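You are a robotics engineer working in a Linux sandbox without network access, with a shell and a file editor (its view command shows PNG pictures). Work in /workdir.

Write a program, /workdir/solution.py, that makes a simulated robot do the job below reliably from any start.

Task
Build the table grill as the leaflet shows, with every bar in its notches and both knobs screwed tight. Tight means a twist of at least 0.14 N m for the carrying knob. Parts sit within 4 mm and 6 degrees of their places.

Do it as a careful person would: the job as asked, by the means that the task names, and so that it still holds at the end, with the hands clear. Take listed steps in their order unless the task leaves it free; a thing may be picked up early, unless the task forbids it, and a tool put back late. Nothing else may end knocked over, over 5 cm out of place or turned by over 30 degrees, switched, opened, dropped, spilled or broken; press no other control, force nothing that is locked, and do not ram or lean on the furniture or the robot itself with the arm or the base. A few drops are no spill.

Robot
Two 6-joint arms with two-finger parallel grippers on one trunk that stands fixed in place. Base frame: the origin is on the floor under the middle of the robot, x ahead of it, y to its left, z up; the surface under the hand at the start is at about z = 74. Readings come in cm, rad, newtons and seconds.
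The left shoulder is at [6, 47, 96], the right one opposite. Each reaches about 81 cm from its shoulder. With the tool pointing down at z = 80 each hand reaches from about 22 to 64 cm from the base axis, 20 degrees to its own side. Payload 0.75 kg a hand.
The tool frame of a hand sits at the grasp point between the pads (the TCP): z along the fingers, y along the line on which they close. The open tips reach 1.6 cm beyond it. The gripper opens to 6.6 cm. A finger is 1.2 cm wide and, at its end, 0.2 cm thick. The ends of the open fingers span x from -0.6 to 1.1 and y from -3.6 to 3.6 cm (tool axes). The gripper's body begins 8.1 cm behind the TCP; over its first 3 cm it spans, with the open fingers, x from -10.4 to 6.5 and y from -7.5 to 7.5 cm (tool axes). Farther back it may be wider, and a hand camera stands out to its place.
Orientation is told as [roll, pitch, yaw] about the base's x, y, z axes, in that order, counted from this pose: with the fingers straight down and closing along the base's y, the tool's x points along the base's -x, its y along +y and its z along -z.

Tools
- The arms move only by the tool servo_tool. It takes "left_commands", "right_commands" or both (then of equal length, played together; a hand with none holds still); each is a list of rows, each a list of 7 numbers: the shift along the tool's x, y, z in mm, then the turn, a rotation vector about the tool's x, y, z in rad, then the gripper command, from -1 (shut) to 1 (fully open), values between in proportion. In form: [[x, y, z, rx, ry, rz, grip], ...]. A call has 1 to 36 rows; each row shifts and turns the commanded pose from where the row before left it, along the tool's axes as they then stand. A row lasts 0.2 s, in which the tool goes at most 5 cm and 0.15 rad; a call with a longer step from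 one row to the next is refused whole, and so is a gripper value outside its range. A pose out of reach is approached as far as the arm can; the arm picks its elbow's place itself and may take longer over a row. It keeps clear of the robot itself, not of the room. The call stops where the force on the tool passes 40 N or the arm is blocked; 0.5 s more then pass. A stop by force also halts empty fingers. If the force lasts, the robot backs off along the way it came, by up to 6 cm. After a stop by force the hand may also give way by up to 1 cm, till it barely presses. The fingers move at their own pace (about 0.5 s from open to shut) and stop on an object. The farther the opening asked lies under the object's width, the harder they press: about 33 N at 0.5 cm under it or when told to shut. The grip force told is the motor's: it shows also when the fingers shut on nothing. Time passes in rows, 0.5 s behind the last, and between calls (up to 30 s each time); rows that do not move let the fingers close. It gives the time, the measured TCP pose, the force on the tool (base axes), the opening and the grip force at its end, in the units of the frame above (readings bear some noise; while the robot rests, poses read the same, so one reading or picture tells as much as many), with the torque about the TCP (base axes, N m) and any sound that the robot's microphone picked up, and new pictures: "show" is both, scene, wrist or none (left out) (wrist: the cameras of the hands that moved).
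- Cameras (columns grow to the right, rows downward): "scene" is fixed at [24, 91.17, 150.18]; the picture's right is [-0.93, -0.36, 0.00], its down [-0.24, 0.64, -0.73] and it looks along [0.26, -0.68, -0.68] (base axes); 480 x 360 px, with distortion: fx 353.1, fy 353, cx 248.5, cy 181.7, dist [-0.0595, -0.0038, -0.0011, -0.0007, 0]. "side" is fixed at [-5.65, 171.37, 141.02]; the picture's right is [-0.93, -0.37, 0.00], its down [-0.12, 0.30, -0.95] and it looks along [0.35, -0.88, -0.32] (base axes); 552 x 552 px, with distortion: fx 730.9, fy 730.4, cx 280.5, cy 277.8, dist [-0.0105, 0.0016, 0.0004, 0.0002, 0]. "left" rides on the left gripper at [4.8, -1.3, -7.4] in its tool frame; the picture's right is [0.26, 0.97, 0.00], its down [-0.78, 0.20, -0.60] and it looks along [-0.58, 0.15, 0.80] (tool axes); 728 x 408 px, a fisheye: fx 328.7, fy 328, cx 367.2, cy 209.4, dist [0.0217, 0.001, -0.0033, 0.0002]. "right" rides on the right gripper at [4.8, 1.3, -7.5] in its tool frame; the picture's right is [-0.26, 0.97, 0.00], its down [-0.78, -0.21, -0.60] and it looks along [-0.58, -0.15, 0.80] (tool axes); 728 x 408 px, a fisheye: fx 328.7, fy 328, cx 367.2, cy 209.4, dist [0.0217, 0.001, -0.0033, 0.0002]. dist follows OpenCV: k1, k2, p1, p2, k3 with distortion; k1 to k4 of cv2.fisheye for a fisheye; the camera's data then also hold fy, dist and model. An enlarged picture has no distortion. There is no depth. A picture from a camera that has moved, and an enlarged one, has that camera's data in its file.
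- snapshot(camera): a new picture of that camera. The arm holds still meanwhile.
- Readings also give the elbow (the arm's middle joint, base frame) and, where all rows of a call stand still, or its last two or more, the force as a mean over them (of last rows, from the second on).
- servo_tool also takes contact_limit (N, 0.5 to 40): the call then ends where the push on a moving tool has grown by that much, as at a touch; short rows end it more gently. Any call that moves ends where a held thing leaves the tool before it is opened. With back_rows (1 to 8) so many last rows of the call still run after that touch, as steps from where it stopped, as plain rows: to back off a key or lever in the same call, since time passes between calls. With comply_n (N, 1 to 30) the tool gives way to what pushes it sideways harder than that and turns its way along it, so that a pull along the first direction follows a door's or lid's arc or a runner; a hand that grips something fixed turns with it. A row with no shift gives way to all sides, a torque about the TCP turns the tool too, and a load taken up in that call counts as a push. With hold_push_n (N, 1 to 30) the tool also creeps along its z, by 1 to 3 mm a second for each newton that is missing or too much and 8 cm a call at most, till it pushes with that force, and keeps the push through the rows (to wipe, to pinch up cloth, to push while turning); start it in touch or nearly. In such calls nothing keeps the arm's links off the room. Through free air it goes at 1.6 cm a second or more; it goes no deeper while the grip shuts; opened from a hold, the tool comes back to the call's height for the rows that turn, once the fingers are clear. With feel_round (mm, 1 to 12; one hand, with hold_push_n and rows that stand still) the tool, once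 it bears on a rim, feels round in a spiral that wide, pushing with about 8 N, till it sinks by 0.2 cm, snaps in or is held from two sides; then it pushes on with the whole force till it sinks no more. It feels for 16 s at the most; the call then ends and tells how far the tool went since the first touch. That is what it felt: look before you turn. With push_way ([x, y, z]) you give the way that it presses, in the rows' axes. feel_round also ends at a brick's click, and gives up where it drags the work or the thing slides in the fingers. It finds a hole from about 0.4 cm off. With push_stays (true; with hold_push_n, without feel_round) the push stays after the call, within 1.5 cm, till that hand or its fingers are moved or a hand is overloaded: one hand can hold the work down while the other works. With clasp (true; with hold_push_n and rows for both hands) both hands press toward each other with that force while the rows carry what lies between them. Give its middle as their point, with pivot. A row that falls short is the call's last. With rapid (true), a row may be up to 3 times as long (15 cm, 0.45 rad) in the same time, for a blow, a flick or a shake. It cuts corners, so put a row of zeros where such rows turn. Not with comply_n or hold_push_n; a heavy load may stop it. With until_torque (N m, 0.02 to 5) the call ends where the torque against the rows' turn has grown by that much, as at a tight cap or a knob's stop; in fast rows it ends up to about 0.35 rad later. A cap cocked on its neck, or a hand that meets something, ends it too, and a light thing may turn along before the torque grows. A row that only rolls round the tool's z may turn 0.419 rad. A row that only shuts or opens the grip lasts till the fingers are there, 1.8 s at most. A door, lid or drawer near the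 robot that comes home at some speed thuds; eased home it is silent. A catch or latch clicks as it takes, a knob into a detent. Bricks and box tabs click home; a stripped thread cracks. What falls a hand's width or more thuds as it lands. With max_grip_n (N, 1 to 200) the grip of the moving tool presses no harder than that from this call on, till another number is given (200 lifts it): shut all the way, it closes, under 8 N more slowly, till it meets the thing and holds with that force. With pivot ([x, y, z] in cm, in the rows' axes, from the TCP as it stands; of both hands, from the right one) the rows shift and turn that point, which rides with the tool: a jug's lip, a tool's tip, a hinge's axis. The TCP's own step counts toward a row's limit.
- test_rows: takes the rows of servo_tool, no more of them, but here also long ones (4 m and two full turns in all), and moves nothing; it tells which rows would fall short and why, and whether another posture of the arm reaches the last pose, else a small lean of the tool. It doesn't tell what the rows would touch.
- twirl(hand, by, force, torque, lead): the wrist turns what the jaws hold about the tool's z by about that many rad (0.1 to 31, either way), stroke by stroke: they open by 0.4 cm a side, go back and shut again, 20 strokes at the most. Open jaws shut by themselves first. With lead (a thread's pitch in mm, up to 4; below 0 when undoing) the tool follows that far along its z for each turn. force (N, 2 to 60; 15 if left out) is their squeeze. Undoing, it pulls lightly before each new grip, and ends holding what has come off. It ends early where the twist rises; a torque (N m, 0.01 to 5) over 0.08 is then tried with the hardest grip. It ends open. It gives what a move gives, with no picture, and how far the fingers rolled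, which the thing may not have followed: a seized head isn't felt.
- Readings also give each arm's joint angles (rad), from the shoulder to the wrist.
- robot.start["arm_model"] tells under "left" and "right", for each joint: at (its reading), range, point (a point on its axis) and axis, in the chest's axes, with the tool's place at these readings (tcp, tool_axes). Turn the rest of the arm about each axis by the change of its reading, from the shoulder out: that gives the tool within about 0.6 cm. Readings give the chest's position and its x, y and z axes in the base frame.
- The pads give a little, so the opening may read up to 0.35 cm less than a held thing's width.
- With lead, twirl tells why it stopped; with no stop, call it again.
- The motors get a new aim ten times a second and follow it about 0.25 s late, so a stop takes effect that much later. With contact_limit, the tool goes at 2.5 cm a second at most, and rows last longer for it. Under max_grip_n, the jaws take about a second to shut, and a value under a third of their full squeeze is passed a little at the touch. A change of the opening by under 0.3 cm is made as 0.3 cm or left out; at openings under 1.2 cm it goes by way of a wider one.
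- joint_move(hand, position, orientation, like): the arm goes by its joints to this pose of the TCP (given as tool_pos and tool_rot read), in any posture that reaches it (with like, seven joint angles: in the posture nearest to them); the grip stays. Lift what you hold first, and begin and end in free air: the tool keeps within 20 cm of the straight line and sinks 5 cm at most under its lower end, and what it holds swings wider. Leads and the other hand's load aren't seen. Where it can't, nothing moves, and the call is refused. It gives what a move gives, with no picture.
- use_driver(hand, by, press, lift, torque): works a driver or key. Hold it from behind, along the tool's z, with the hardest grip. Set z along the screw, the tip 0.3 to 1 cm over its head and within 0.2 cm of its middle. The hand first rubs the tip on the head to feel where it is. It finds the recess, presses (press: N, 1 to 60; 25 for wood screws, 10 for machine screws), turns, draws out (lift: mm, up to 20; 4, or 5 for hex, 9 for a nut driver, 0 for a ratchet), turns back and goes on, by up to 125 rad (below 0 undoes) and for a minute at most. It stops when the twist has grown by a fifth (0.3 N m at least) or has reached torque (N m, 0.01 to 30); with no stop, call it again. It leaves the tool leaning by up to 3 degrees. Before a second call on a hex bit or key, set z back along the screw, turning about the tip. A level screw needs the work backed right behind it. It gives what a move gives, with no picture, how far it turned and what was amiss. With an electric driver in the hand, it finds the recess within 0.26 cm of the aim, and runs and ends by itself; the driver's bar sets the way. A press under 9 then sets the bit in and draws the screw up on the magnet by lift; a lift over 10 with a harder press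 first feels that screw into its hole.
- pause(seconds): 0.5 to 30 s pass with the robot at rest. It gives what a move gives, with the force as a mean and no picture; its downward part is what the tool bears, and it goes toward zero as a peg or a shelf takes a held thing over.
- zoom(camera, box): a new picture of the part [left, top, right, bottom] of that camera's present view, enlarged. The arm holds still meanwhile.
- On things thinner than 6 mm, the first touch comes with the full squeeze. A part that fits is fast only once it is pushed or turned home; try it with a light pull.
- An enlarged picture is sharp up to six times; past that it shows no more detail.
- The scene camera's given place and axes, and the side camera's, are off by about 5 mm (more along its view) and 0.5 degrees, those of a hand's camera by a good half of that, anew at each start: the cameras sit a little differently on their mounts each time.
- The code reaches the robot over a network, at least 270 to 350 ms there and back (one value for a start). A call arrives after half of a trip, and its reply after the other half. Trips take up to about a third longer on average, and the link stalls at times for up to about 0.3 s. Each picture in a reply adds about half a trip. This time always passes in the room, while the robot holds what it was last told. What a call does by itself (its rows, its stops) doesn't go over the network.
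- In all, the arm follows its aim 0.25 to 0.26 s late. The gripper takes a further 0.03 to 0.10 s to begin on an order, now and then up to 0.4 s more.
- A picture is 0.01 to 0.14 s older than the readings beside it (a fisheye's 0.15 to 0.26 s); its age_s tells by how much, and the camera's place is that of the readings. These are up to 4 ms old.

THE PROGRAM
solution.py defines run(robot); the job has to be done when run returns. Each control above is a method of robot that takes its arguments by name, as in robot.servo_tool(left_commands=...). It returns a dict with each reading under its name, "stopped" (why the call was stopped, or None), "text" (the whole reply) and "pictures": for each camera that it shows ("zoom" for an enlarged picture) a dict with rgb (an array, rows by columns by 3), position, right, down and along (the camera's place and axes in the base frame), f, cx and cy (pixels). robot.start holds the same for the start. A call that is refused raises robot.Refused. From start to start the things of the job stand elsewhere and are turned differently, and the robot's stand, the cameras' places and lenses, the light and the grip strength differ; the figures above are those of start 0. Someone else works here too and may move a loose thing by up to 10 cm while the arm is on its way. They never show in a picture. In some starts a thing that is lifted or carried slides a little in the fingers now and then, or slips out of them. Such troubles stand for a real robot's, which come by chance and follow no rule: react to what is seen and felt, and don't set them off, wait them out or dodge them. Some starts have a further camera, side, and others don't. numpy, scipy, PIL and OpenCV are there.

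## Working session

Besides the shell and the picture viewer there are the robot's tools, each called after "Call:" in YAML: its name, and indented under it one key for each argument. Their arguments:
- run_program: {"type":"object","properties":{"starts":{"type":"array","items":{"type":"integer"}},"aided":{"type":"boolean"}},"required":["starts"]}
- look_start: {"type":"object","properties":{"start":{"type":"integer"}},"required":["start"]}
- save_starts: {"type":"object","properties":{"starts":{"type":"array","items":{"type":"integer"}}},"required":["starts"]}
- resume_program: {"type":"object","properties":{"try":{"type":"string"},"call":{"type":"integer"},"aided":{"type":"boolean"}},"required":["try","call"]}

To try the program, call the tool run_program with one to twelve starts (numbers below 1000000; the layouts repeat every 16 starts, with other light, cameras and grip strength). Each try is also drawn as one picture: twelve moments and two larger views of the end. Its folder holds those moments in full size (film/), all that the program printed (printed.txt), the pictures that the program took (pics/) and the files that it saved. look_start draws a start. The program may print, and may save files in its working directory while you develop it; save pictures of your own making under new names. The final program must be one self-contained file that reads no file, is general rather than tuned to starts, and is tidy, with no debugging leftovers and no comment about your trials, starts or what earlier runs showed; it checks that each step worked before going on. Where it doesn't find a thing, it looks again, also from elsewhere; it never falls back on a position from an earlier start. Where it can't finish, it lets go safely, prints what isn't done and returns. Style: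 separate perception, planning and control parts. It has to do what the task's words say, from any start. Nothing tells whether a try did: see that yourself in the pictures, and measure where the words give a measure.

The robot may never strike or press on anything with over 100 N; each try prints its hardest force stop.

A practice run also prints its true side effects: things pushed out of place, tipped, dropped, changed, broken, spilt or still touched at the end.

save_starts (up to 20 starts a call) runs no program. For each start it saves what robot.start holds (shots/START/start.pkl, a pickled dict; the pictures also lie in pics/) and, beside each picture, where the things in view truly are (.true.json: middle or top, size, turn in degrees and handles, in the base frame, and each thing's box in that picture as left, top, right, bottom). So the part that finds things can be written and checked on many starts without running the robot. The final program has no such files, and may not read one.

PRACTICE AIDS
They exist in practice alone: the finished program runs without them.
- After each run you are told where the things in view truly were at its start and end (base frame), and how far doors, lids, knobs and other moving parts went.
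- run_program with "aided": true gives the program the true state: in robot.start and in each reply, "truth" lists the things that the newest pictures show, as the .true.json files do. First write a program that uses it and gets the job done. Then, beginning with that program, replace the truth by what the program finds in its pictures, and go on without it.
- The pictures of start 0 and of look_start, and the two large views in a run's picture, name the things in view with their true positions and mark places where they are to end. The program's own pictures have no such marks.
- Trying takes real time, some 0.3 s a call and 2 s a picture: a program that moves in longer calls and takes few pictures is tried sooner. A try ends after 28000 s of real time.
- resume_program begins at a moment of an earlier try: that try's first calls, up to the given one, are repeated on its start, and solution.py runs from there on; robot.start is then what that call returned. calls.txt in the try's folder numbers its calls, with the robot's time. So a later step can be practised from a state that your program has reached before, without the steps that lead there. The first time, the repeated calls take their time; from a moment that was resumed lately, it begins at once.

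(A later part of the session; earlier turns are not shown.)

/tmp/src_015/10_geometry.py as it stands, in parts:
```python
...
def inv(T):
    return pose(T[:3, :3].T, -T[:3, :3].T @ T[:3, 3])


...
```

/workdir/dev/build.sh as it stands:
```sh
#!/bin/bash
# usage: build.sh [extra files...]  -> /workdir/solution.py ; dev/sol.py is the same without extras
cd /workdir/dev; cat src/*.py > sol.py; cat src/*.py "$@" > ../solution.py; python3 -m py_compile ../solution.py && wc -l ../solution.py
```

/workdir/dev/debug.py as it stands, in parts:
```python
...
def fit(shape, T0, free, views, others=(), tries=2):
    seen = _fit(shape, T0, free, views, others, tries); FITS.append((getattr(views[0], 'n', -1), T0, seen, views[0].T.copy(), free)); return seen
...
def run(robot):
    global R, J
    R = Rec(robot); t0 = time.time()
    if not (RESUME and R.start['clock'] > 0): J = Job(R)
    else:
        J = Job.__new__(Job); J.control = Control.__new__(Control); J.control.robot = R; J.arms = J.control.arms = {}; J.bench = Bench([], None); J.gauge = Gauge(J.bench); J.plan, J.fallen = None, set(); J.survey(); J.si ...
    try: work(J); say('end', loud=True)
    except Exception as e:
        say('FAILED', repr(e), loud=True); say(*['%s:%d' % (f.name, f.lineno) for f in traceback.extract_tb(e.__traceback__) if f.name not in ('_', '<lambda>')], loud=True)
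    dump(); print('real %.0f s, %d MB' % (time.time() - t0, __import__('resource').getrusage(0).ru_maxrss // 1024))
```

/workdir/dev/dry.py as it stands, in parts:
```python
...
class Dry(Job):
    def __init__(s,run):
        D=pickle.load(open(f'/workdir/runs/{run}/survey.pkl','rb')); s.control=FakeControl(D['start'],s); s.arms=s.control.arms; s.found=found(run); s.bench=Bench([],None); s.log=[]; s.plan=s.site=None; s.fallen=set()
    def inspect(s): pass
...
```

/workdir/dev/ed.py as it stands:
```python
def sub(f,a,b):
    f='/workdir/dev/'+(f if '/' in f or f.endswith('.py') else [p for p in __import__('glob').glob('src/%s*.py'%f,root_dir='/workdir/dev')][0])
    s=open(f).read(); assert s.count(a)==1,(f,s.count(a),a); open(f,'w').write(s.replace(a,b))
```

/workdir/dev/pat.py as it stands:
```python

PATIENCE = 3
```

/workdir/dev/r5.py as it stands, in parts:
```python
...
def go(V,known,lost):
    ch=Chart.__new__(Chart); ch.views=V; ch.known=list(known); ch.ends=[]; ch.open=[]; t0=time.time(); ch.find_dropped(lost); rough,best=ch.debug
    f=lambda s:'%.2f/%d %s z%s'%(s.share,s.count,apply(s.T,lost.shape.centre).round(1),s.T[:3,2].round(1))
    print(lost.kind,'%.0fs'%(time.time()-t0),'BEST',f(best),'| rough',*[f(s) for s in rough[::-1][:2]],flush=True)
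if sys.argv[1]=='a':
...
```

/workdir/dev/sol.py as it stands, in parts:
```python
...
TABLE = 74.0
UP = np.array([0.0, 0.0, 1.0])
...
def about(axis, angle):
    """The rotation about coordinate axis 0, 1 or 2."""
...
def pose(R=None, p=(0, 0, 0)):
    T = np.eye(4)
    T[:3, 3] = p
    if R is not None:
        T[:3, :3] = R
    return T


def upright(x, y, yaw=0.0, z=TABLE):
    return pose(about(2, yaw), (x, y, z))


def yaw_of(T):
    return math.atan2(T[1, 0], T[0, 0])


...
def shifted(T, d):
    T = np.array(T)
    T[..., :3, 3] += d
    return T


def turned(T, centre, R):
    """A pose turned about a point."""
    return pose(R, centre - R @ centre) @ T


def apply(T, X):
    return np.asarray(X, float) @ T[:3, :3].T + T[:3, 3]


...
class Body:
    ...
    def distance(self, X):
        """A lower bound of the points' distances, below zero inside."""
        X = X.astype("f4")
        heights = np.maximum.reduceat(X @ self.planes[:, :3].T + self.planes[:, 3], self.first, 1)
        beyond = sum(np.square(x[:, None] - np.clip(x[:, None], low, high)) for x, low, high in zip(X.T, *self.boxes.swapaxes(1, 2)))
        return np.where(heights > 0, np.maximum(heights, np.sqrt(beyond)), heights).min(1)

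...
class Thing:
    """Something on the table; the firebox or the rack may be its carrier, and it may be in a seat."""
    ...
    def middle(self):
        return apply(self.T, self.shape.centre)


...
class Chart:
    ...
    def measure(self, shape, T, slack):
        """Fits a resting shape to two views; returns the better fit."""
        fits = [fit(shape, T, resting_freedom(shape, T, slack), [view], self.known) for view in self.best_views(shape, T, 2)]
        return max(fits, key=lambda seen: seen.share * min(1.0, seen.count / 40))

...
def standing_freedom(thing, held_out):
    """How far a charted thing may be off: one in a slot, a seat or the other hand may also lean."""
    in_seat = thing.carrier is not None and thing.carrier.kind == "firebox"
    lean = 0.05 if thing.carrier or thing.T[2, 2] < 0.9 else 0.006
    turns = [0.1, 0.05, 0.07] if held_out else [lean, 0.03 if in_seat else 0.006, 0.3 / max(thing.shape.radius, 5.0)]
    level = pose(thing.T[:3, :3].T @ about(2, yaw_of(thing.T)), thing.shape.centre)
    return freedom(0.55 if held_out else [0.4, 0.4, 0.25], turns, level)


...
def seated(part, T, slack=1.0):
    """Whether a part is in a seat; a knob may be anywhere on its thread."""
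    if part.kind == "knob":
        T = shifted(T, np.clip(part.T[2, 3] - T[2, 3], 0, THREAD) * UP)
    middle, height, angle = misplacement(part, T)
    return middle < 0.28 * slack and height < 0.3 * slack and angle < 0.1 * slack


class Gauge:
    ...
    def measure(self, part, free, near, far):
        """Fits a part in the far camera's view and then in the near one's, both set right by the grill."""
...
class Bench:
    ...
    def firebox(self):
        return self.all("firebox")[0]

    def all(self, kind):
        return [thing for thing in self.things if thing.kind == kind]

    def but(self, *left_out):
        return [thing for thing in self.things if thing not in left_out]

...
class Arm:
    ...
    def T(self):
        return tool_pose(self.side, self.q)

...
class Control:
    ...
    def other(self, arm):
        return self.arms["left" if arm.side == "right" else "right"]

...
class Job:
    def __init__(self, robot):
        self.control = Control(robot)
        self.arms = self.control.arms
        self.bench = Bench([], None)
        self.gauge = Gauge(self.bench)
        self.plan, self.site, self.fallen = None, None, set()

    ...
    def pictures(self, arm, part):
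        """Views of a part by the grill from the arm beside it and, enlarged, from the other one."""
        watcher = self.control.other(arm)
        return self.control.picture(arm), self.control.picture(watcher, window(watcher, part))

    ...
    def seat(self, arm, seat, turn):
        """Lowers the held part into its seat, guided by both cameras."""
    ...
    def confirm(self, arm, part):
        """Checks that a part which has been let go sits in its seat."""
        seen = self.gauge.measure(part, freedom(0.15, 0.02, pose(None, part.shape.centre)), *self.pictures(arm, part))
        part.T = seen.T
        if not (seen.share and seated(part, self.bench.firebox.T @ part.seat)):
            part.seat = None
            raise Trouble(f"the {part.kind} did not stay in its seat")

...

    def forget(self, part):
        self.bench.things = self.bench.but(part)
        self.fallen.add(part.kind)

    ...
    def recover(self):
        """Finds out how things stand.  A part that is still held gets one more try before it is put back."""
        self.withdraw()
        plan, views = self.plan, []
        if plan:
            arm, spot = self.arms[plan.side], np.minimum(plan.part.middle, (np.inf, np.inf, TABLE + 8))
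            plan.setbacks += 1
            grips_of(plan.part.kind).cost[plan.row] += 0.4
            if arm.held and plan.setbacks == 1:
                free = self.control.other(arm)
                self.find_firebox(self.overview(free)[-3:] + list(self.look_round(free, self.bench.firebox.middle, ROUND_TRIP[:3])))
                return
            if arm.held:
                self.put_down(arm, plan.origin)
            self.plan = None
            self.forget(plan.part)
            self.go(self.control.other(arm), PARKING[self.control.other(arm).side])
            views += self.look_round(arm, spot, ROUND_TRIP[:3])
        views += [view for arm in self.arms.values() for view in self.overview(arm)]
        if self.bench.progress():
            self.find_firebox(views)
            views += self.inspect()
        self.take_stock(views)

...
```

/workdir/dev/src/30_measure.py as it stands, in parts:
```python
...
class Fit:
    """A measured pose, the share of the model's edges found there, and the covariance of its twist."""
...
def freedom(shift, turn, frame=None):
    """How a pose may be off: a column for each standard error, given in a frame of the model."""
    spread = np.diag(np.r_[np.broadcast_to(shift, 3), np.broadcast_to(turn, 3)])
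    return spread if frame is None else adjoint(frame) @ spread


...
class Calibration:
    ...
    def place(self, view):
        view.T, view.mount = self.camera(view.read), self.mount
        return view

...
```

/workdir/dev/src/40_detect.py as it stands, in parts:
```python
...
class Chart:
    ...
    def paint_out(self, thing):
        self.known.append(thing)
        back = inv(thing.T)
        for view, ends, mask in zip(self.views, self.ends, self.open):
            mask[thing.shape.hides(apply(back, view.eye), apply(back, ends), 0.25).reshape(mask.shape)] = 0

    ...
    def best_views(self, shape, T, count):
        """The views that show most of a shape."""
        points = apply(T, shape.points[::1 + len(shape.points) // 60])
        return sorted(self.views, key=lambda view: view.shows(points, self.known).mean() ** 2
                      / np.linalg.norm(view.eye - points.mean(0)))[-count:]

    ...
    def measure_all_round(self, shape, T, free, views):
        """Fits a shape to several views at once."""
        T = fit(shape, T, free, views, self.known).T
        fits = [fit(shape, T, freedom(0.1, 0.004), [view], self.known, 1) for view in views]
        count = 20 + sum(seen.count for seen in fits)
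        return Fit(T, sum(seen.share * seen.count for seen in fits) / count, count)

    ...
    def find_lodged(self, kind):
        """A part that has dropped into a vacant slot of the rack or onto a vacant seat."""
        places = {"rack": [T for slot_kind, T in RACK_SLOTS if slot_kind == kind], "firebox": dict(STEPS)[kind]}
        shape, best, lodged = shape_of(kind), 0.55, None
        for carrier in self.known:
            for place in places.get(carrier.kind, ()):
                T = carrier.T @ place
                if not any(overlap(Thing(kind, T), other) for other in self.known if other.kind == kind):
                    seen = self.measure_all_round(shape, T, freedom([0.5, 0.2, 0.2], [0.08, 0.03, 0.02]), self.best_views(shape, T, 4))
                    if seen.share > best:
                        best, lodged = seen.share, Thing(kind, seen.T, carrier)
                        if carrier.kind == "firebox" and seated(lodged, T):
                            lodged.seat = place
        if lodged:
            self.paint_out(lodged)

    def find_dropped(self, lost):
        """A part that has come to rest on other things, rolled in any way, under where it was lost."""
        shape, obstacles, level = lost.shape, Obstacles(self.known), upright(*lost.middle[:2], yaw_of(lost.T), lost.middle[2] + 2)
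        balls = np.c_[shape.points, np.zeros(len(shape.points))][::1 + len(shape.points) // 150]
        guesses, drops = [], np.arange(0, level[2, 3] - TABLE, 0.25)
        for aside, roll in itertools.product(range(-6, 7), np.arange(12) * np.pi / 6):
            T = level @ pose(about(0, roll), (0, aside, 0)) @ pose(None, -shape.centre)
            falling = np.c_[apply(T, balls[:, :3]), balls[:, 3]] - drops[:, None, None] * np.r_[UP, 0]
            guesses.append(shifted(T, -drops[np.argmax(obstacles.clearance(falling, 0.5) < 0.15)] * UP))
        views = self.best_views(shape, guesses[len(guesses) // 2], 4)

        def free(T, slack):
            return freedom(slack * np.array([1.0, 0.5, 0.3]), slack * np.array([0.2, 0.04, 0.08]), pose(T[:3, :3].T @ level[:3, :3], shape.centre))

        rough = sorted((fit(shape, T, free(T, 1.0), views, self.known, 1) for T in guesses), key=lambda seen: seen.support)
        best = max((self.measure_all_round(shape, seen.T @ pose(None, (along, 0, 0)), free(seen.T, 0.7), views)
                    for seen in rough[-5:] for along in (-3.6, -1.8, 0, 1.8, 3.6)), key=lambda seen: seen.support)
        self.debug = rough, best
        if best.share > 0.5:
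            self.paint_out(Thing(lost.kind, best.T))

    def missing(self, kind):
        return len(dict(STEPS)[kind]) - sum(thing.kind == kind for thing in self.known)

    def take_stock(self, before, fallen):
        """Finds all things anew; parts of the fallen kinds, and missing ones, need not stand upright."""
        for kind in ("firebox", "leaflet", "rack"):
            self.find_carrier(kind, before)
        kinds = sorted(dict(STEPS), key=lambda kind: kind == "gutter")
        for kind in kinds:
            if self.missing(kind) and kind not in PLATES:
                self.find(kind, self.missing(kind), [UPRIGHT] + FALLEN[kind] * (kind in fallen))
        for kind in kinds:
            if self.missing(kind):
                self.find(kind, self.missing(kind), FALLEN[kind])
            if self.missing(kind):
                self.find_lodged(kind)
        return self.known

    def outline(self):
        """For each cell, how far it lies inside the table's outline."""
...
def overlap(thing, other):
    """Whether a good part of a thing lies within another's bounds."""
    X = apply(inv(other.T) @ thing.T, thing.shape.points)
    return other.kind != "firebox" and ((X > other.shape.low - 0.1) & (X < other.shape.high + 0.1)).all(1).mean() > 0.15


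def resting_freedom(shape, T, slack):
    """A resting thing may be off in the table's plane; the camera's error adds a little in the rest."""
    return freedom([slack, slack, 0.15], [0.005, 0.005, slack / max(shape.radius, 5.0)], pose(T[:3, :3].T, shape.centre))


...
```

```bash
cd /workdir/dev; export OMP_NUM_THREADS=1; cat > e.py <<'E'
from ed import sub
import re
s=open('src/40_detect.py').read(); a=s.index('    def find_dropped'); b=s.index('    def missing(')
s=s[:a]+'''    def search_beneath(self, lost):
        """The best fit of a part that has dropped from a pose onto other things, and may have rolled."""
        shape, level = lost.shape, upright(*lost.middle[:2], yaw_of(lost.T), lost.middle[2] + 5)

        def free(T, slack):
            return slack * freedom([1.0, 0.5, 0.3], [0.2, 0.04, 0.08], pose(T[:3, :3].T @ level[:3, :3], shape.centre))

        guesses = [landing(shape, level @ pose(about(0, roll), (0, aside, 0)) @ pose(None, -shape.centre), self.known)
                   for aside, roll in itertools.product(range(-6, 7), np.arange(12) * np.pi / 6)]
        views = self.best_views(shape, guesses[len(guesses) // 2], 4)
        rough = sorted((fit(shape, T, free(T, 1.0), views, self.known, 1) for T in guesses), key=lambda seen: seen.support)
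        guesses = [seen.T @ turned(pose(None, (along, 0, 0)), shape.centre, about(0, flip))
                   for seen in rough[-5:] for along in (-3.6, -1.8, 0, 1.8, 3.6) for flip in (0, np.pi)]
        fits = [self.measure_all_round(shape, T, free(T, 0.7), views) for T in guesses]
        return max((seen for seen in fits if not self.taken(Thing(lost.kind, seen.T))), key=lambda seen: seen.support, default=Fit(lost.T))

    def find_dropped(self, kind, poses):
        seen = max((self.search_beneath(Thing(kind, T)) for T in poses), key=lambda seen: seen.share)
        if seen.share > 0.55:
            self.paint_out(Thing(kind, seen.T))

    def taken(self, part):
        """Whether a known part of the same kind lies in this one's place."""
        return any(overlap(part, other) for other in self.known if other.kind == part.kind)

'''+s[b:]
open('src/40_detect.py','w').write(s)
sub('40','if not any(overlap(Thing(kind, T), other) for other in self.known if other.kind == kind):','if not self.taken(Thing(kind, T)):')
sub('40','''        """Finds all things anew; parts of the fallen kinds, and missing ones, need not stand upright."""''','''        """Finds all things anew.  Fallen tells, by kind, where parts were lost; these need not stand upright."""''')
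sub('40','''                self.find_lodged(kind)
''','''                self.find_lodged(kind)
            if self.missing(kind) and kind in fallen:
                self.find_dropped(kind, fallen[kind])
''')
sub('40','''def resting_freedom(''','''def landing(shape, T, things):
    """The pose in which a shape that sinks from T first touches the table or one of the things."""
    X = apply(T, shape.points[::1 + len(shape.points) // 150])
    drops = np.linspace(0, X[:, 2].min() - TABLE, 60)
    falling = (X - drops[:, None, None] * UP).reshape(-1, 3)
    touches = drops == drops[-1]
    for thing in things:
        local = apply(inv(thing.T), falling)
        near = np.flatnonzero(((local > thing.shape.low - 0.15) & (local < thing.shape.high + 0.15)).all(1))
        if len(near):
            touches[near[thing.shape.distance(local[near]) < 0.15] // len(X)] = True
    return shifted(T, -drops[touches.argmax()] * UP)


def resting_freedom(''')
sub('45','lean = 0.05 if thing.carrier or thing.T[2, 2] < 0.9 else 0.006','lean = 0.05 if thing.T[2, 3] > TABLE + 0.5 or thing.T[2, 2] < 0.99 else 0.006')
sub('45','"""How far a charted thing may be off: one in a slot, a seat or the other hand may also lean."""','"""How far a charted thing may be off: unless it stands upright on the table, it may also lean."""')
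sub('80','None, None, set()','None, None, {}')
sub('80','''    def forget(self, part):
        self.bench.things = self.bench.but(part)
        self.fallen.add(part.kind)''','''    def forget(self, part, *earlier):
        """Strikes a part off the chart, and notes the poses near which it will be."""
        self.bench.things = self.bench.but(part)
        self.fallen[part.kind] = [part.T, *earlier]''')
sub('80','self.forget(plan.part)','self.forget(plan.part, plan.origin)')
sub('debug.py','J.plan, J.fallen = None, set()','J.plan, J.fallen = None, {}')
sub('dry.py','s.fallen=set()','s.fallen={}')
E
python3 e.py; ./build.sh debug.py pat.py; python3 - <<'E'
s=open('r5.py').read()
s=s.replace("ch.find_dropped(lost); rough,best=ch.debug","best=ch.search_beneath(lost)").replace(",'| rough',*[f(s) for s in rough[::-1][:2]]","")
open('r5.py','w').write(s)
E
python3 r5.py a > /tmp/a.txt 2>&1 & python3 r5.py b > /tmp/b.txt 2>&1; wait; cat /tmp/a.txt /tmp/b.txt; grep -n -B14 -A3 "did not stay" ../runs/024_start51/log.txt | cut -c1-230; grep -n "inspect back\|recovered\|== back" ../runs/024_start51/log.txt;  grep -n -B6 -A1 "fingers missed" ../runs/024_start58/log.txt | cut -c1-230; grep -A7 "== cup" ../runs/024_start58/log.txt | tail -8 | cut -c1-200
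```

```text
2646 ../solution.py
[ 47.35 -20.42  83.66] -9.117360672031914
bearer 37s BEST 0.79/1297 [ 48.5 -24.2  77.8] z[-0. -0.  1.]
bearer 36s BEST 0.81/1313 [ 48.4 -24.2  77.8] z[-0. -0.  1.]
bearer 36s BEST 0.80/1296 [ 48.5 -24.2  77.8] z[-0. -0.  1.]
frame 29s BEST 0.43/724 [ 43.1 -19.3  77.4] z[ 0.   1.  -0.3]
bar 31s BEST 0.35/1092 [ 43.8 -12.1  76.9] z[-0.1  1.   0.2]
cup 18s BEST 0.51/503 [ 46.7 -19.4  77.8] z[ 0.  -1.   0.2]
gutter 34s BEST 0.25/912 [ 44.7 -11.6  77.4] z[ 0.1  1.  -0.2]
knob 17s BEST 0.38/449 [ 46.1 -11.7  77.8] z[-0.1 -1.  -0.1]
bearer 41s BEST 0.46/1018 [42.5  1.4 83.7] z[0.8 0.2 0.5]
bar 36s BEST 0.55/957 [44.   4.5 80. ] z[-1.  -0.3 -0.1]
cup 22s BEST 0.39/362 [32.2  1.3 81.4] z[ 0.9  0.2 -0.4]
knob 20s BEST 0.31/441 [42.4  1.5 84.9] z[-0.8 -0.3 -0.5]
back plate 32s BEST 0.70/895 [ 49.1 -29.7  80.4] z[-0. -0.  1.]
[ 49.17 -29.45  80.25]
[ 47.35 -20.42  83.66] -9.117360672031914
true [40.22 26.34 74.95] [-0. -0. -1.]
bar 31s BEST 0.83/973 [40.3 26.3 75. ] z[ 0.  0. -1.]
true [32.62 11.18 75.46] [-0.96  0.17  0.22]
knob 16s BEST 0.66/257 [32.6 11.2 75.6] z[-1.   0.1  0. ]
true [ 50.95 -44.77  74.2 ] [ 0.86 -0.5   0.  ]
bearer 31s BEST 0.80/1084 [ 51.  -44.6  74.3] z[ 0.9 -0.5 -0. ]
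true [45.48 31.79 74.95] [-0.  0. -1.]
bar 29s BEST 0.85/1199 [45.5 32.  74.7] z[ 0.  -1.   0.1]
true [ 35.13 -50.43  74.2 ] [-0.51 -0.86  0.  ]
bearer 31s BEST 0.79/1024 [ 35.2 -50.5  74. ] z[-0.5 -0.9 -0.1]
true [25.29 -2.45 75.6 ] [ 0.98 -0.18  0.  ]
cup 16s BEST 0.62/485 [25.3 -2.5 75.8] z[ 1.  -0.2  0.1]
true [50.95 53.95 74.95] [-0. -0. -1.]
bar 26s BEST 0.71/839 [50.6 53.9 75.2] z[ 0.  -0.1 -1. ]
true [27.32 -6.2  75.46] [0.57 0.79 0.22]
knob 16s BEST 0.71/407 [27.4 -6.  75.6] z[0.6 0.8 0. ]
true [ 54.08 -50.5   74.2 ] [ 0.47 -0.88  0.  ]
bearer 29s BEST 0.76/1080 [ 54.2 -50.6  74.2] z[ 0.5 -0.9 -0. ]
196-1292s #626   lower [0.  0.2 0.4] [-0.4 -0.   0.4] [-0.1  0.4  2.1]
197-1292s #628   gauge 174 175 anch 0.63/410 0.71/700 0.71/176[0.1 0.3 0.3 | -0.5 -0.2 -0.0] 0.61/294[-0.1 -0.3 -0.3 | 0.3 0.1 -0.0] seat [0.3 -0.1 0.0 | 0.0 -0.3 -0.1]
198-1298s #632   gauge 176 177 anch 0.60/700 0.71/700 0.71/210[0.1 0.3 0.1 | -0.3 0.0 0.0] 0.70/305[-0.2 -0.0 -0.4 | 0.5 0.1 -0.0] seat [0.1 0.1 -0.2 | 0.2 -0.1 -0.1]
199-1298s #632 == back plate right from [ 39.62 -35.2 ] to seat [0.   8.14] tilt 30 tip [3.  0.  9.2] lean 0
200-1306s #635   locate 178 back plate 0.77/133 [-0.0 0.3 0.2 | 0.3 -0.0 -0.1]
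201-1313s #639   aim [-0.2  0.3  0.9] in 1
202-1318s #641   lower [-0.2  1.3 -0.8] [0.4 1.2 0.5]
203-1319s #642   closed [0.19]
204-1333s #647   gauge 179 180 anch 0.55/700 0.72/633 0.85/136[0.1 0.6 -0.4 | -0.3 -0.2 -0.0] 0.92/60[-0.2 -0.6 0.4 | 0.5 0.0 0.1] seat [2.0 11.7 39.0 | 0.2 -0.9 0.0]
205-1344s #652   gauge 181 182 anch 0.55/700 0.70/695 0.87/122[0.0 -0.1 -0.4 | -0.5 -0.2 0.1] 0.95/63[0.3 0.3 0.1 | 0.7 -0.1 -0.2] seat [0.4 0.4 29.1 | 0.5 -0.2 -0.1]
206-1353s #656   aim [0.3 0.3 1.4] in 2
207-1361s #660   lower [-0.8 -0.2 -2.2] [-0.4  0.3  1.2] [-1.2 -0.2 -0.1] [-0.   0.3  2.4]
208-1361s #662   gauge 183 184 anch 0.60/700 0.67/700 0.92/103[-0.2 -0.1 0.5 | -0.3 0.4 0.5] 0.95/33[0.2 -0.0 0.0 | 0.1 -0.2 -0.4] seat [-0.3 0.4 0.3 | 0.1 -0.1 -0.0]
209-1366s #666   gauge 185 186 anch 0.57/700 0.67/700 0.92/141[-0.4 1.5 0.7 | -1.1 0.3 0.5] 0.51/93[0.9 1.2 -0.4 | 0.8 -0.5 -0.8] seat [0.2 3.1 0.6 | -0.2 -0.2 -0.3]
210:1366s #666 !! Trouble: the back plate did not stay in its seat. ['assemble', 'carry_out', 'deliver', 'confirm']
211-1366s #666 == recover
212-1472s #715   inspect anchors 0.68 0.66 0.67 0.53 0.50 0.51
213-1472s #715   inspect frame 0.68/598 [-0.1 -0.0 -0.5 | -0.0 -0.2 -0.1]
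199:1298s #632 == back plate right from [ 39.62 -35.2 ] to seat [0.   8.14] tilt 30 tip [3.  0.  9.2] lean 0
228:1472s #715   recovered firebox:1 brick:3 cup:1 gutter:1 frame:2 bearer:2 bar:6 back plate:1 knob:2 rack:1 leaflet:1
407:2073s #1063   inspect back plate 0.54/1078 [-0.8 1.9 -1.1 | -2.8 0.3 0.1]
68- 534s #230   gauge 55 56 anch 0.68/700 0.76/700 0.93/130[0.6 -0.2 -1.1 | 0.1 -0.0 0.0] 0.99/89[-0.6 0.0 0.5 | 0.2 0.1 -0.0] seat [1.0 -0.7 -0.8 | 0.2 -0.1 -0.0]
69- 534s #230 == cup right from [ 26.09 -27.8 ] to seat [ 0.  -9.1] tilt 10 tip [0.  0.  1.7] lean 0
70- 539s #232   locate 57 cup 0.80/80 [-0.1 0.2 1.7 | 0.0 -0.0 -0.1]
71- 546s #236   aim [1.1 0.8 1.5] in 1
72- 551s #238   lower [-0.4  0.6 -1. ] [ 0.1  0.4 -0.1]
73- 552s #239   closed [0.0]
74: 552s #239 !! Trouble: the fingers missed the cup. ['assemble', 'carry_out', 'take', 'grasp']
75- 552s #239 == recover
 660s #291 == cup right from [ 25.67 -30.89] to seat [ 0.  -9.1] tilt 10 tip [-0.   0.   1.7] lean 0
 681s #293   locate 79 cup 0.86/109 [1.2 -0.1 0.4 | -0.1 0.2 0.3]
 688s #297   aim [1.1 1.3 1. ] in 1
 693s #299   lower [0.2 0.3 0.7] [ 0.4  0.9 -0.4]
 694s #300   closed [3.07]
 706s #305   gauge 80 81 anch 0.72/433 0.64/651 0.77/95[-0.3 -0.3 -0.5 | -0.1 -0.0 0.0] 0.86/92[-0.0 -0.0 0.0 | 0.0 0.2 0.0] seat [1.1 0.7 25.6 | 0.3 -0.4 -0.2]
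 713s #310   gauge 82 83 anch 0.74/404 0.63/621 0.78/95[-0.2 -0.3 0.2 | 0.0 -0.1 0.0] 0.83/92[0.3 0.3 -0.1 | -0.0 -0.0 -0.2] seat [0.7 0.5 17.4 | 0.2 0.2 -0.2]
 717s #312   aim [-0.7  0.6 -0.9] in 1
```

```bash
cd /workdir/dev; export OMP_NUM_THREADS=1; cat > e.py <<'E'
from ed import sub
sub('40','''        if seen.share > 0.55:
            self.paint_out(Thing(kind, seen.T))''','''        if seen.share > 0.58:
            self.paint_out(Thing(kind, seen.T))''')
sub('80','''        """Checks that a part which has been let go sits in its seat."""
        seen = self.gauge.measure(part, freedom(0.15, 0.02, pose(None, part.shape.centre)), *self.pictures(arm, part))''','''        """Checks that a part which has been let go sits in its seat, where it has some play."""
        seen = self.gauge.measure(part, freedom(0.15, [0.04, 0.02, 0.02]), *self.pictures(arm, part))''')
sub('80','if not (seen.share and seated(part, self.bench.firebox.T @ part.seat)):','if not (seen.share and seated(part, self.bench.firebox.T @ part.seat, 1.3)):')
E
python3 e.py; ./build.sh debug.py pat.py; python3 dry.py 010_start3 | cut -c1-200; df -h /workdir | tail -1; du -sh ../runs
```

```text
2646 ../solution.py
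start3 ok 57s way 5419 DRAG(38,0,-81) briL0/0 briR10/3 briL10/0 briL10/0 cupR10/0 gutR0/0 fraR0/2 fraR40/2 beaR10/4 beaR0/0 barL10/0 barL20/0 barL0/0 barL40/0 barR30/2 barL0/2 bacR30/0 knoR0/0 knoL10/
/dev/vda        252G  3.9G   78G   5% /
2.4G	../runs
```

Call:
run_program:
  starts: [66,68,69,70,71,73,75,76]
  aided: true

```text
start 66: the program ran to its end; ended at 1846 s after 874 calls; force stops 0; side effects: none; picture: runs/025_start66/film.png
truly, at the start (base frame, cm): grill firebox middle [49.3, -6.4, 78.1], turned -93.0 degrees; fire brick middle [35.2, 30.8, 75.3], turned -88.0 degrees; fire brick middle [35.4, 23.4, 75.3], turned -91.0 degrees; fire brick middle [31.6, 11.8, 75.3], turned -98.0 degrees; end frame middle [46.1, -23.5, 80.4], turned -1.0 degrees; notched bearer middle [46.0, -32.1, 76.2], turned -1.0 degrees; end frame middle [46.0, -27.8, 80.4], turned -1.0 degrees; notched bearer middle [45.9, -36.1, 76.2], turned -1.0 degrees; grill bar middle [43.6, 43.5, 75.0], turned 56.0 degrees; grill bar middle [51.0, 30.1, 75.0], turned -91.0 degrees; grill bar middle [61.2, 41.8, 75.0], turned -10.0 degrees; grill bar middle [53.8, 23.8, 75.0], turned -96.0 degrees; grill bar middle [52.8, 18.5, 75.0], turned -81.0 degrees; grill bar middle [54.7, 11.9, 75.0], turned -103.0 degrees; grease cup middle [25.9, -1.9, 75.6], turned -75.0 degrees; grease gutter middle [37.6, -52.0, 74.8], turned -143.0 degrees
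truly, at the end (base frame, cm): grill firebox middle [32.9, 3.9, 78.1], turned -79.0 degrees; fire brick middle [35.6, -2.9, 77.7], turned 102.0 degrees; fire brick middle [32.8, 11.1, 77.7], turned 102.0 degrees; fire brick middle [34.2, 4.1, 77.7], turned 102.0 degrees; end frame middle [36.6, -7.6, 81.8], turned 11.0 degrees; notched bearer middle [38.9, 5.1, 83.3], turned -79.0 degrees; end frame middle [31.8, 16.0, 81.8], turned 11.0 degrees; notched bearer middle [29.5, 3.2, 83.3], turned -78.0 degrees; grill bar middle [34.5, 2.4, 84.3], turned -78.0 degrees; grill bar middle [33.2, 9.5, 84.3], turned 102.0 degrees; grill bar middle [33.9, 6.0, 84.3], turned -78.0 degrees; grill bar middle [32.5, 13.0, 84.3], turned -78.0 degrees; grill bar middle [35.2, -1.1, 84.3], turned -78.0 degrees; grill bar middle [35.9, -4.7, 84.3], turned -78.0 degrees; grease cup middle [25.2, 2.4, 78.0], turned 154.0 degrees; grease gutter middle [25.8, 2.5, 82.0], turned 101.0 degrees
150s #56 knob Trouble: the fingers missed the knob.
1607s #778 back plate Trouble: the back plate does not go into its seat.
1701s #822 back plate Trouble: the back plate did not stay in its seat.
1809s #871  Trouble: no arm can bring a back plate to its place.
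Not done: 1 x back plate not in place, 2 x knob not in place.
1846s #874 end
real 2388 s, 485 MB

start 68: the program ran to its end; ended at 1990 s after 1023 calls; force stops 0; side effects: none; picture: runs/025_start68/film.png
truly, at the start (base frame, cm): grill firebox middle [54.5, -5.3, 78.1], turned -87.0 degrees; fire brick middle [40.1, 34.2, 75.3], turned 45.0 degrees; fire brick middle [39.9, 21.0, 75.3], turned -101.0 degrees; fire brick middle [34.7, 10.4, 75.3], turned -60.0 degrees; end frame middle [46.7, -24.6, 80.4], turned -1.0 degrees; notched bearer middle [46.5, -33.2, 76.2], turned -1.0 degrees; end frame middle [46.6, -28.9, 80.4], turned -1.0 degrees; notched bearer middle [46.4, -37.2, 76.2], turned -1.0 degrees; grill bar middle [64.0, 37.0, 75.0], turned -89.0 degrees; grill bar middle [58.8, 33.2, 75.0], turned -89.0 degrees; grill bar middle [55.4, 24.7, 75.0], turned -112.0 degrees; grill bar middle [61.1, 45.5, 75.0], turned -119.0 degrees; grill bar middle [57.1, 17.7, 75.0], turned -93.0 degrees; grill bar middle [54.0, 10.9, 75.0], turned -85.0 degrees; grease cup middle [30.3, 23.3, 75.6], turned 166.0 degrees; grease gutter middle [56.0, -48.9, 74.8], turned -6.0 degrees
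truly, at the end (base frame, cm): grill firebox middle [36.9, -4.1, 78.1], turned -95.0 degrees; fire brick middle [38.1, -4.2, 77.7], turned -95.0 degrees; fire brick middle [38.7, 3.0, 77.7], turned 85.0 degrees; fire brick middle [37.5, -11.3, 77.7], turned -95.0 degrees; end frame middle [39.1, 7.9, 81.8], turned -5.0 degrees; notched bearer middle [33.3, -3.8, 83.3], turned 85.0 degrees; end frame middle [37.1, -16.2, 81.8], turned -5.0 degrees; notched bearer middle [42.9, -4.6, 83.3], turned -95.0 degrees; grill bar middle [37.3, -13.1, 84.3], turned -95.0 degrees; grill bar middle [38.9, 4.8, 84.3], turned -95.0 degrees; grill bar middle [38.6, 1.2, 84.3], turned -95.0 degrees; grill bar middle [38.1, -6.0, 84.3], turned -95.0 degrees; grill bar middle [37.7, -9.6, 84.3], turned -95.0 degrees; grill bar middle [38.2, -2.4, 84.3], turned -95.0 degrees; grease cup middle [29.1, -3.4, 78.0], turned -9.0 degrees; grease gutter middle [29.7, -3.4, 82.0], turned 85.0 degrees
The grill is built.
1990s #1023 end
real 2571 s, 399 MB

start 69: the program ran to its end; ended at 2103 s after 1052 calls; force stops 0; side effects: none; picture: runs/025_start69/film.png
truly, at the start (base frame, cm): grill firebox middle [54.3, -0.5, 78.1], turned -88.0 degrees; fire brick middle [43.3, 49.4, 75.3], turned 179.0 degrees; fire brick middle [40.4, 26.9, 75.3], turned -91.0 degrees; fire brick middle [34.6, 18.1, 75.3], turned -90.0 degrees; end frame middle [52.8, -17.9, 80.4], turned -10.0 degrees; notched bearer middle [51.3, -26.4, 76.2], turned -10.0 degrees; end frame middle [52.1, -22.2, 80.4], turned -10.0 degrees; notched bearer middle [50.6, -30.3, 76.2], turned -10.0 degrees; grill bar middle [64.7, 44.7, 75.0], turned 94.0 degrees; grill bar middle [50.6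, 38.5, 75.0], turned -91.0 degrees; grill bar middle [37.3, 33.5, 75.0], turned 97.0 degrees; grill bar middle [57.8, 23.3, 75.0], turned -90.0 degrees; grill bar middle [64.7, 33.7, 75.0], turned -95.0 degrees; grill bar middle [58.1, 17.2, 75.0], turned -94.0 degrees; grease cup middle [32.5, 4.1, 75.6], turned -36.0 degrees; grease gutter middle [70.0, -46.3, 74.8], turned -7.0 degrees
truly, at the end (base frame, cm): grill firebox middle [36.7, -0.4, 78.1], turned -80.0 degrees; fire brick middle [38.0, -0.1, 77.7], turned -80.0 degrees; fire brick middle [39.1, -7.2, 77.7], turned 100.0 degrees; fire brick middle [36.6, 6.9, 77.7], turned -79.0 degrees; end frame middle [35.7, 11.7, 81.8], turned 10.0 degrees; notched bearer middle [42.6, 0.7, 83.3], turned 100.0 degrees; end frame middle [40.1, -12.0, 81.8], turned 10.0 degrees; notched bearer middle [33.2, -1.0, 83.3], turned 100.0 degrees; grill bar middle [36.4, 8.8, 84.3], turned 100.0 degrees; grill bar middle [37.0, 5.2, 84.3], turned 100.0 degrees; grill bar middle [37.7, 1.7, 84.3], turned -80.0 degrees; grill bar middle [39.0, -5.4, 84.3], turned -80.0 degrees; grill bar middle [39.5, -9.0, 84.3], turned -80.0 degrees; grill bar middle [38.3, -1.9, 84.3], turned -80.0 degrees; grease cup middle [29.0, -1.8, 78.0], turned -44.0 degrees; grease gutter middle [29.5, -1.7, 82.0], turned 100.0 degrees
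The grill is built.
2103s #1052 end
real 2643 s, 399 MB

start 70: the program ran to its end; ended at 1950 s after 1028 calls; force stops 0; side effects: none; picture: runs/025_start70/film.png
truly, at the start (base frame, cm): grill firebox middle [53.8, -0.5, 78.1], turned -91.0 degrees; fire brick middle [36.4, 31.6, 75.3], turned 27.0 degrees; fire brick middle [36.5, 47.1, 75.3], turned -82.0 degrees; fire brick middle [34.2, 10.0, 75.3], turned -154.0 degrees; end frame middle [55.1, -18.4, 80.4], turned 6.0 degrees; notched bearer middle [56.0, -27.0, 76.2], turned 6.0 degrees; end frame middle [55.5, -22.7, 80.4], turned 6.0 degrees; notched bearer middle [56.4, -31.0, 76.2], turned 6.0 degrees; grill bar middle [62.9, 42.7, 75.0], turned 83.0 degrees; grill bar middle [58.0, 36.7, 75.0], turned -86.0 degrees; grill bar middle [55.5, 32.6, 75.0], turned -90.0 degrees; grill bar middle [54.3, 27.3, 75.0], turned 94.0 degrees; grill bar middle [53.2, 54.6, 75.0], turned -56.0 degrees; grill bar middle [55.3, 18.1, 75.0], turned -110.0 degrees; grease cup middle [37.4, -24.4, 75.6], turned -29.0 degrees; grease gutter middle [46.4, -43.9, 74.8], turned 159.0 degrees
truly, at the end (base frame, cm): grill firebox middle [37.0, -0.3, 78.1], turned -83.0 degrees; fire brick middle [38.3, -0.1, 77.7], turned -83.0 degrees; fire brick middle [37.4, 7.0, 77.7], turned 97.0 degrees; fire brick middle [39.1, -7.2, 77.7], turned 97.0 degrees; end frame middle [36.8, 11.9, 81.8], turned 7.0 degrees; notched bearer middle [42.9, 0.5, 83.3], turned 97.0 degrees; end frame middle [39.7, -12.1, 81.8], turned 7.0 degrees; notched bearer middle [33.4, -0.7, 83.3], turned 97.0 degrees; grill bar middle [37.3, 8.8, 84.3], turned 97.0 degrees; grill bar middle [38.0, 1.7,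 84.3], turned -83.0 degrees; grill bar middle [39.3, -9.0, 84.3], turned -83.0 degrees; grill bar middle [38.9, -5.5, 84.3], turned 97.0 degrees; grill bar middle [37.7, 5.3, 84.3], turned 97.0 degrees; grill bar middle [38.5, -1.9, 84.3], turned -83.0 degrees; grease cup middle [29.2, -1.2, 78.0], turned 79.0 degrees; grease gutter middle [29.7, -1.1, 82.0], turned -83.0 degrees
The grill is built.
1950s #1028 end
real 2514 s, 444 MB

start 71: the program ran to its end; ended at 2113 s after 1037 calls; force stops 0; side effects: none; picture: runs/025_start71/film.png
truly, at the start (base frame, cm): grill firebox middle [39.8, 4.4, 78.1], turned -94.0 degrees; fire brick middle [30.5, 43.5, 75.3], turned -81.0 degrees; fire brick middle [29.3, 31.3, 75.3], turned -112.0 degrees; fire brick middle [28.8, 22.3, 75.3], turned -91.0 degrees; end frame middle [30.9, -16.1, 80.4], turned 8.0 degrees; notched bearer middle [32.1, -24.6, 76.2], turned 8.0 degrees; end frame middle [31.5, -20.4, 80.4], turned 8.0 degrees; notched bearer middle [32.6, -28.6, 76.2], turned 8.0 degrees; grill bar middle [63.1, 53.9, 75.0], turned -41.0 degrees; grill bar middle [48.5, 46.2, 75.0], turned -64.0 degrees; grill bar middle [45.6, 38.6, 75.0], turned -85.0 degrees; grill bar middle [61.9, 28.0, 75.0], turned 52.0 degrees; grill bar middle [45.3, 29.9, 75.0], turned -85.0 degrees; grill bar middle [44.0, 22.8, 75.0], turned -77.0 degrees; grease cup middle [21.3, 15.5, 75.6], turned 11.0 degrees; grease gutter middle [35.3, -42.8, 74.8], turned 28.0 degrees
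truly, at the end (base frame, cm): grill firebox middle [33.2, 1.9, 78.1], turned -78.0 degrees; fire brick middle [36.0, -4.9, 77.7], turned 102.0 degrees; fire brick middle [34.5, 2.2, 77.7], turned 102.0 degrees; fire brick middle [33.1, 9.2, 77.7], turned 102.0 degrees; end frame middle [36.9, -9.7, 81.8], turned 12.0 degrees; notched bearer middle [39.1, 3.1, 83.3], turned -78.0 degrees; end frame middle [32.0, 13.9, 81.8], turned -169.0 degrees; notched bearer middle [29.7, 1.2, 83.3], turned 102.0 degrees; grill bar middle [36.2, -6.7, 84.3], turned -78.0 degrees; grill bar middle [34.8, 0.4, 84.3], turned 102.0 degrees; grill bar middle [32.6, 11.0, 84.3], turned 102.0 degrees; grill bar middle [35.6, -3.1, 84.3], turned 102.0 degrees; grill bar middle [34.1, 3.9, 84.3], turned 102.0 degrees; grill bar middle [33.4, 7.5, 84.3], turned 102.0 degrees; grease cup middle [25.6, 0.3, 78.0], turned -176.0 degrees; grease gutter middle [26.1, 0.4, 82.0], turned -78.0 degrees
1243s #581 bar Trouble: the arm was stopped: stopped in row 7 (left hand): the held thing left the tool; the commanded pose is now the measured one.
The grill is built.
2113s #1037 end
real 2675 s, 518 MB

start 73: the program ran to its end; ended at 1903 s after 997 calls; force stops 0; side effects: none; picture: runs/025_start73/film.png
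truly, at the start (base frame, cm): grill firebox middle [48.9, -3.5, 78.1], turned -99.0 degrees; fire brick middle [33.3, 33.3, 75.3], turned 93.0 degrees; fire brick middle [35.3, 24.7, 75.3], turned -95.0 degrees; fire brick middle [29.9, 15.0, 75.3], turned 94.0 degrees; end frame middle [52.7, -23.6, 80.4], turned 4.0 degrees; notched bearer middle [53.2, -32.2, 76.2], turned 4.0 degrees; end frame middle [52.9, -27.9, 80.4], turned 4.0 degrees; notched bearer middle [53.4, -36.2, 76.2], turned 4.0 degrees; grill bar middle [53.6, 34.0, 75.0], turned -84.0 degrees; grill bar middle [53.1, 23.0, 75.0], turned 79.0 degrees; grill bar middle [51.7, 29.0, 75.0], turned -88.0 degrees; grill bar middle [48.7, 47.8, 75.0], turned -150.0 degrees; grill bar middle [50.5, 18.2, 75.0], turned -90.0 degrees; grill bar middle [52.5, 13.7, 75.0], turned -90.0 degrees; grease cup middle [31.6, -2.0, 75.6], turned -97.0 degrees; grease gutter middle [58.3, -47.9, 74.8], turned -167.0 degrees
truly, at the end (base frame, cm): grill firebox middle [32.7, -2.0, 78.1], turned -91.0 degrees; fire brick middle [33.7, -9.2, 77.7], turned -92.0 degrees; fire brick middle [34.2, 5.2, 77.7], turned 89.0 degrees; fire brick middle [34.0, -2.0, 77.7], turned -91.0 degrees; end frame middle [34.2, 10.0, 81.8], turned -2.0 degrees; notched bearer middle [29.1, -1.9, 83.3], turned 89.0 degrees; end frame middle [33.7, -14.0, 81.8], turned -2.0 degrees; notched bearer middle [38.8, -2.1, 83.3], turned -91.0 degrees; grill bar middle [33.7, -11.0, 84.3], turned -92.0 degrees; grill bar middle [34.2, 7.0, 84.3], turned 88.0 degrees; grill bar middle [34.1, -0.2, 84.4], turned -92.0 degrees; grill bar middle [34.1, 3.4, 84.4], turned 88.0 degrees; grill bar middle [34.0, -3.8, 84.4], turned -92.0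 degrees; grill bar middle [33.9, -7.4, 84.4], turned -92.0 degrees; grease cup middle [24.8, -1.7, 78.0], turned -117.0 degrees; grease gutter middle [25.4, -1.7, 82.0], turned -92.0 degrees
The grill is built.
1902s #997 end
real 2492 s, 515 MB

start 75: the program ran to its end; ended at 2048 s after 1065 calls; force stops 0; side effects: none; picture: runs/025_start75/film.png
truly, at the start (base frame, cm): grill firebox middle [52.7, -10.5, 78.1], turned -86.0 degrees; fire brick middle [37.4, 22.8, 75.3], turned -95.0 degrees; fire brick middle [38.5, 15.5, 75.3], turned -90.0 degrees; fire brick middle [40.2, 7.2, 75.3], turned -91.0 degrees; end frame middle [52.9, -31.7, 80.4], turned -15.0 degrees; notched bearer middle [50.7, -40.1, 76.2], turned -15.0 degrees; end frame middle [51.8, -35.9, 80.4], turned -15.0 degrees; notched bearer middle [49.7, -43.9, 76.2], turned -15.0 degrees; grill bar middle [71.4, 33.8, 75.0], turned -154.0 degrees; grill bar middle [55.9, 29.1, 75.0], turned -90.0 degrees; grill bar middle [42.0, 35.5, 75.0], turned 71.0 degrees; grill bar middle [61.2, 19.9, 75.0], turned -115.0 degrees; grill bar middle [55.9, 12.1, 75.0], turned -90.0 degrees; grill bar middle [61.2, 7.2, 75.0], turned -83.0 degrees; grease cup middle [32.8, -17.6, 75.6], turned -64.0 degrees; grease gutter middle [57.4, -57.9, 74.8], turned -1.0 degrees
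truly, at the end (base frame, cm): grill firebox middle [36.6, -5.5, 78.1], turned -93.0 degrees; fire brick middle [38.3, 1.6, 77.7], turned 87.0 degrees; fire brick middle [37.9, -5.6, 77.7], turned -93.0 degrees; fire brick middle [37.4, -12.7, 77.7], turned -93.0 degrees; end frame middle [38.6, 6.5, 81.8], turned -4.0 degrees; notched bearer middle [33.0, -5.2, 83.3], turned 86.0 degrees; end frame middle [37.1, -17.6, 81.8], turned -4.0 degrees; notched bearer middle [42.6, -5.8, 83.3], turned -94.0 degrees; grill bar middle [37.5, -10.9, 84.3], turned -94.0 degrees; grill bar middle [38.3, 3.5, 84.3], turned -94.0 degrees; grill bar middle [37.2, -14.5, 84.3], turned -94.0 degrees; grill bar middle [38.2, -0.1, 84.3], turned -94.0 degrees; grill bar middle [38.0, -3.7, 84.3], turned -94.0 degrees; grill bar middle [37.9, -7.3, 84.3], turned -94.0 degrees; grease cup middle [28.8, -5.0, 78.0], turned 45.0 degrees; grease gutter middle [29.3, -5.0, 82.0], turned 87.0 degrees
The grill is built.
2048s #1065 end
real 2657 s, 477 MB

start 76: the program ran to its end; ended at 642 s after 246 calls; force stops 0; side effects: none; picture: runs/025_start76/film.png
truly, at the start (base frame, cm): grill firebox middle [54.2, -1.3, 78.1], turned -94.0 degrees; fire brick middle [47.5, 49.0, 75.3], turned 144.0 degrees; fire brick middle [35.2, 27.3, 75.3], turned -109.0 degrees; fire brick middle [38.7, 18.8, 75.3], turned -91.0 degrees; end frame middle [50.0, -18.5, 80.4], turned 0.0 degrees; notched bearer middle [50.0, -27.1, 76.2], turned 0.0 degrees; end frame middle [50.0, -22.8, 80.4], turned 0.0 degrees; notched bearer middle [50.0, -31.1, 76.2], turned 0.0 degrees; grill bar middle [70.2, 44.8, 75.0], turned -54.0 degrees; grill bar middle [54.5, 37.2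, 75.0], turned -96.0 degrees; grill bar middle [54.2, 32.2, 75.0], turned -84.0 degrees; grill bar middle [52.9, 27.4, 75.0], turned -91.0 degrees; grill bar middle [53.6, 23.3, 75.0], turned -86.0 degrees; grill bar middle [56.2, 17.7, 75.0], turned -84.0 degrees; grease cup middle [31.7, 2.3, 75.6], turned 92.0 degrees; grease gutter middle [46.9, -48.9, 74.8], turned -39.0 degrees
truly, at the end (base frame, cm): grill firebox middle [46.6, -1.1, 78.1], turned -94.0 degrees; fire brick middle [47.5, 49.0, 75.3], turned 144.0 degrees; fire brick middle [35.2, 27.3, 75.3], turned -109.0 degrees; fire brick middle [38.7, 18.8, 75.3], turned -91.0 degrees; end frame middle [50.0, -18.5, 80.4], turned 0.0 degrees; notched bearer middle [50.0, -27.1, 76.2], turned 0.0 degrees; end frame middle [50.0, -22.8, 80.4], turned 0.0 degrees; notched bearer middle [50.0, -31.1, 76.2], turned 0.0 degrees; grill bar middle [70.2, 44.8, 75.0], turned -54.0 degrees; grill bar middle [54.5, 37.2, 75.0], turned -96.0 degrees; grill bar middle [54.2, 32.2, 75.0], turned -84.0 degrees; grill bar middle [52.9, 27.4, 75.0], turned -91.0 degrees; grill bar middle [53.6, 23.3, 75.0], turned -86.0 degrees; grill bar middle [56.2, 17.7, 75.0], turned -84.0 degrees; grease cup middle [31.7, 2.3, 75.6], turned 92.0 degrees; grease gutter middle [46.9, -48.9, 74.8], turned -39.0 degrees
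269s #101 knob Trouble: the knob is not where it was.
516s #197 knob Trouble: the fingers do not get round the knob.
631s #242 knob Trouble: something is in the way of the left hand.
Not done: 3 x brick not in place, 1 x cup not in place, 1 x gutter not in place, 2 x frame not in place, 2 x bearer not in place, 6 x bar not in place, 1 x back plate not in place, 2 x knob not in place.
 642s #246 end
real 782 s, 735 MB
```

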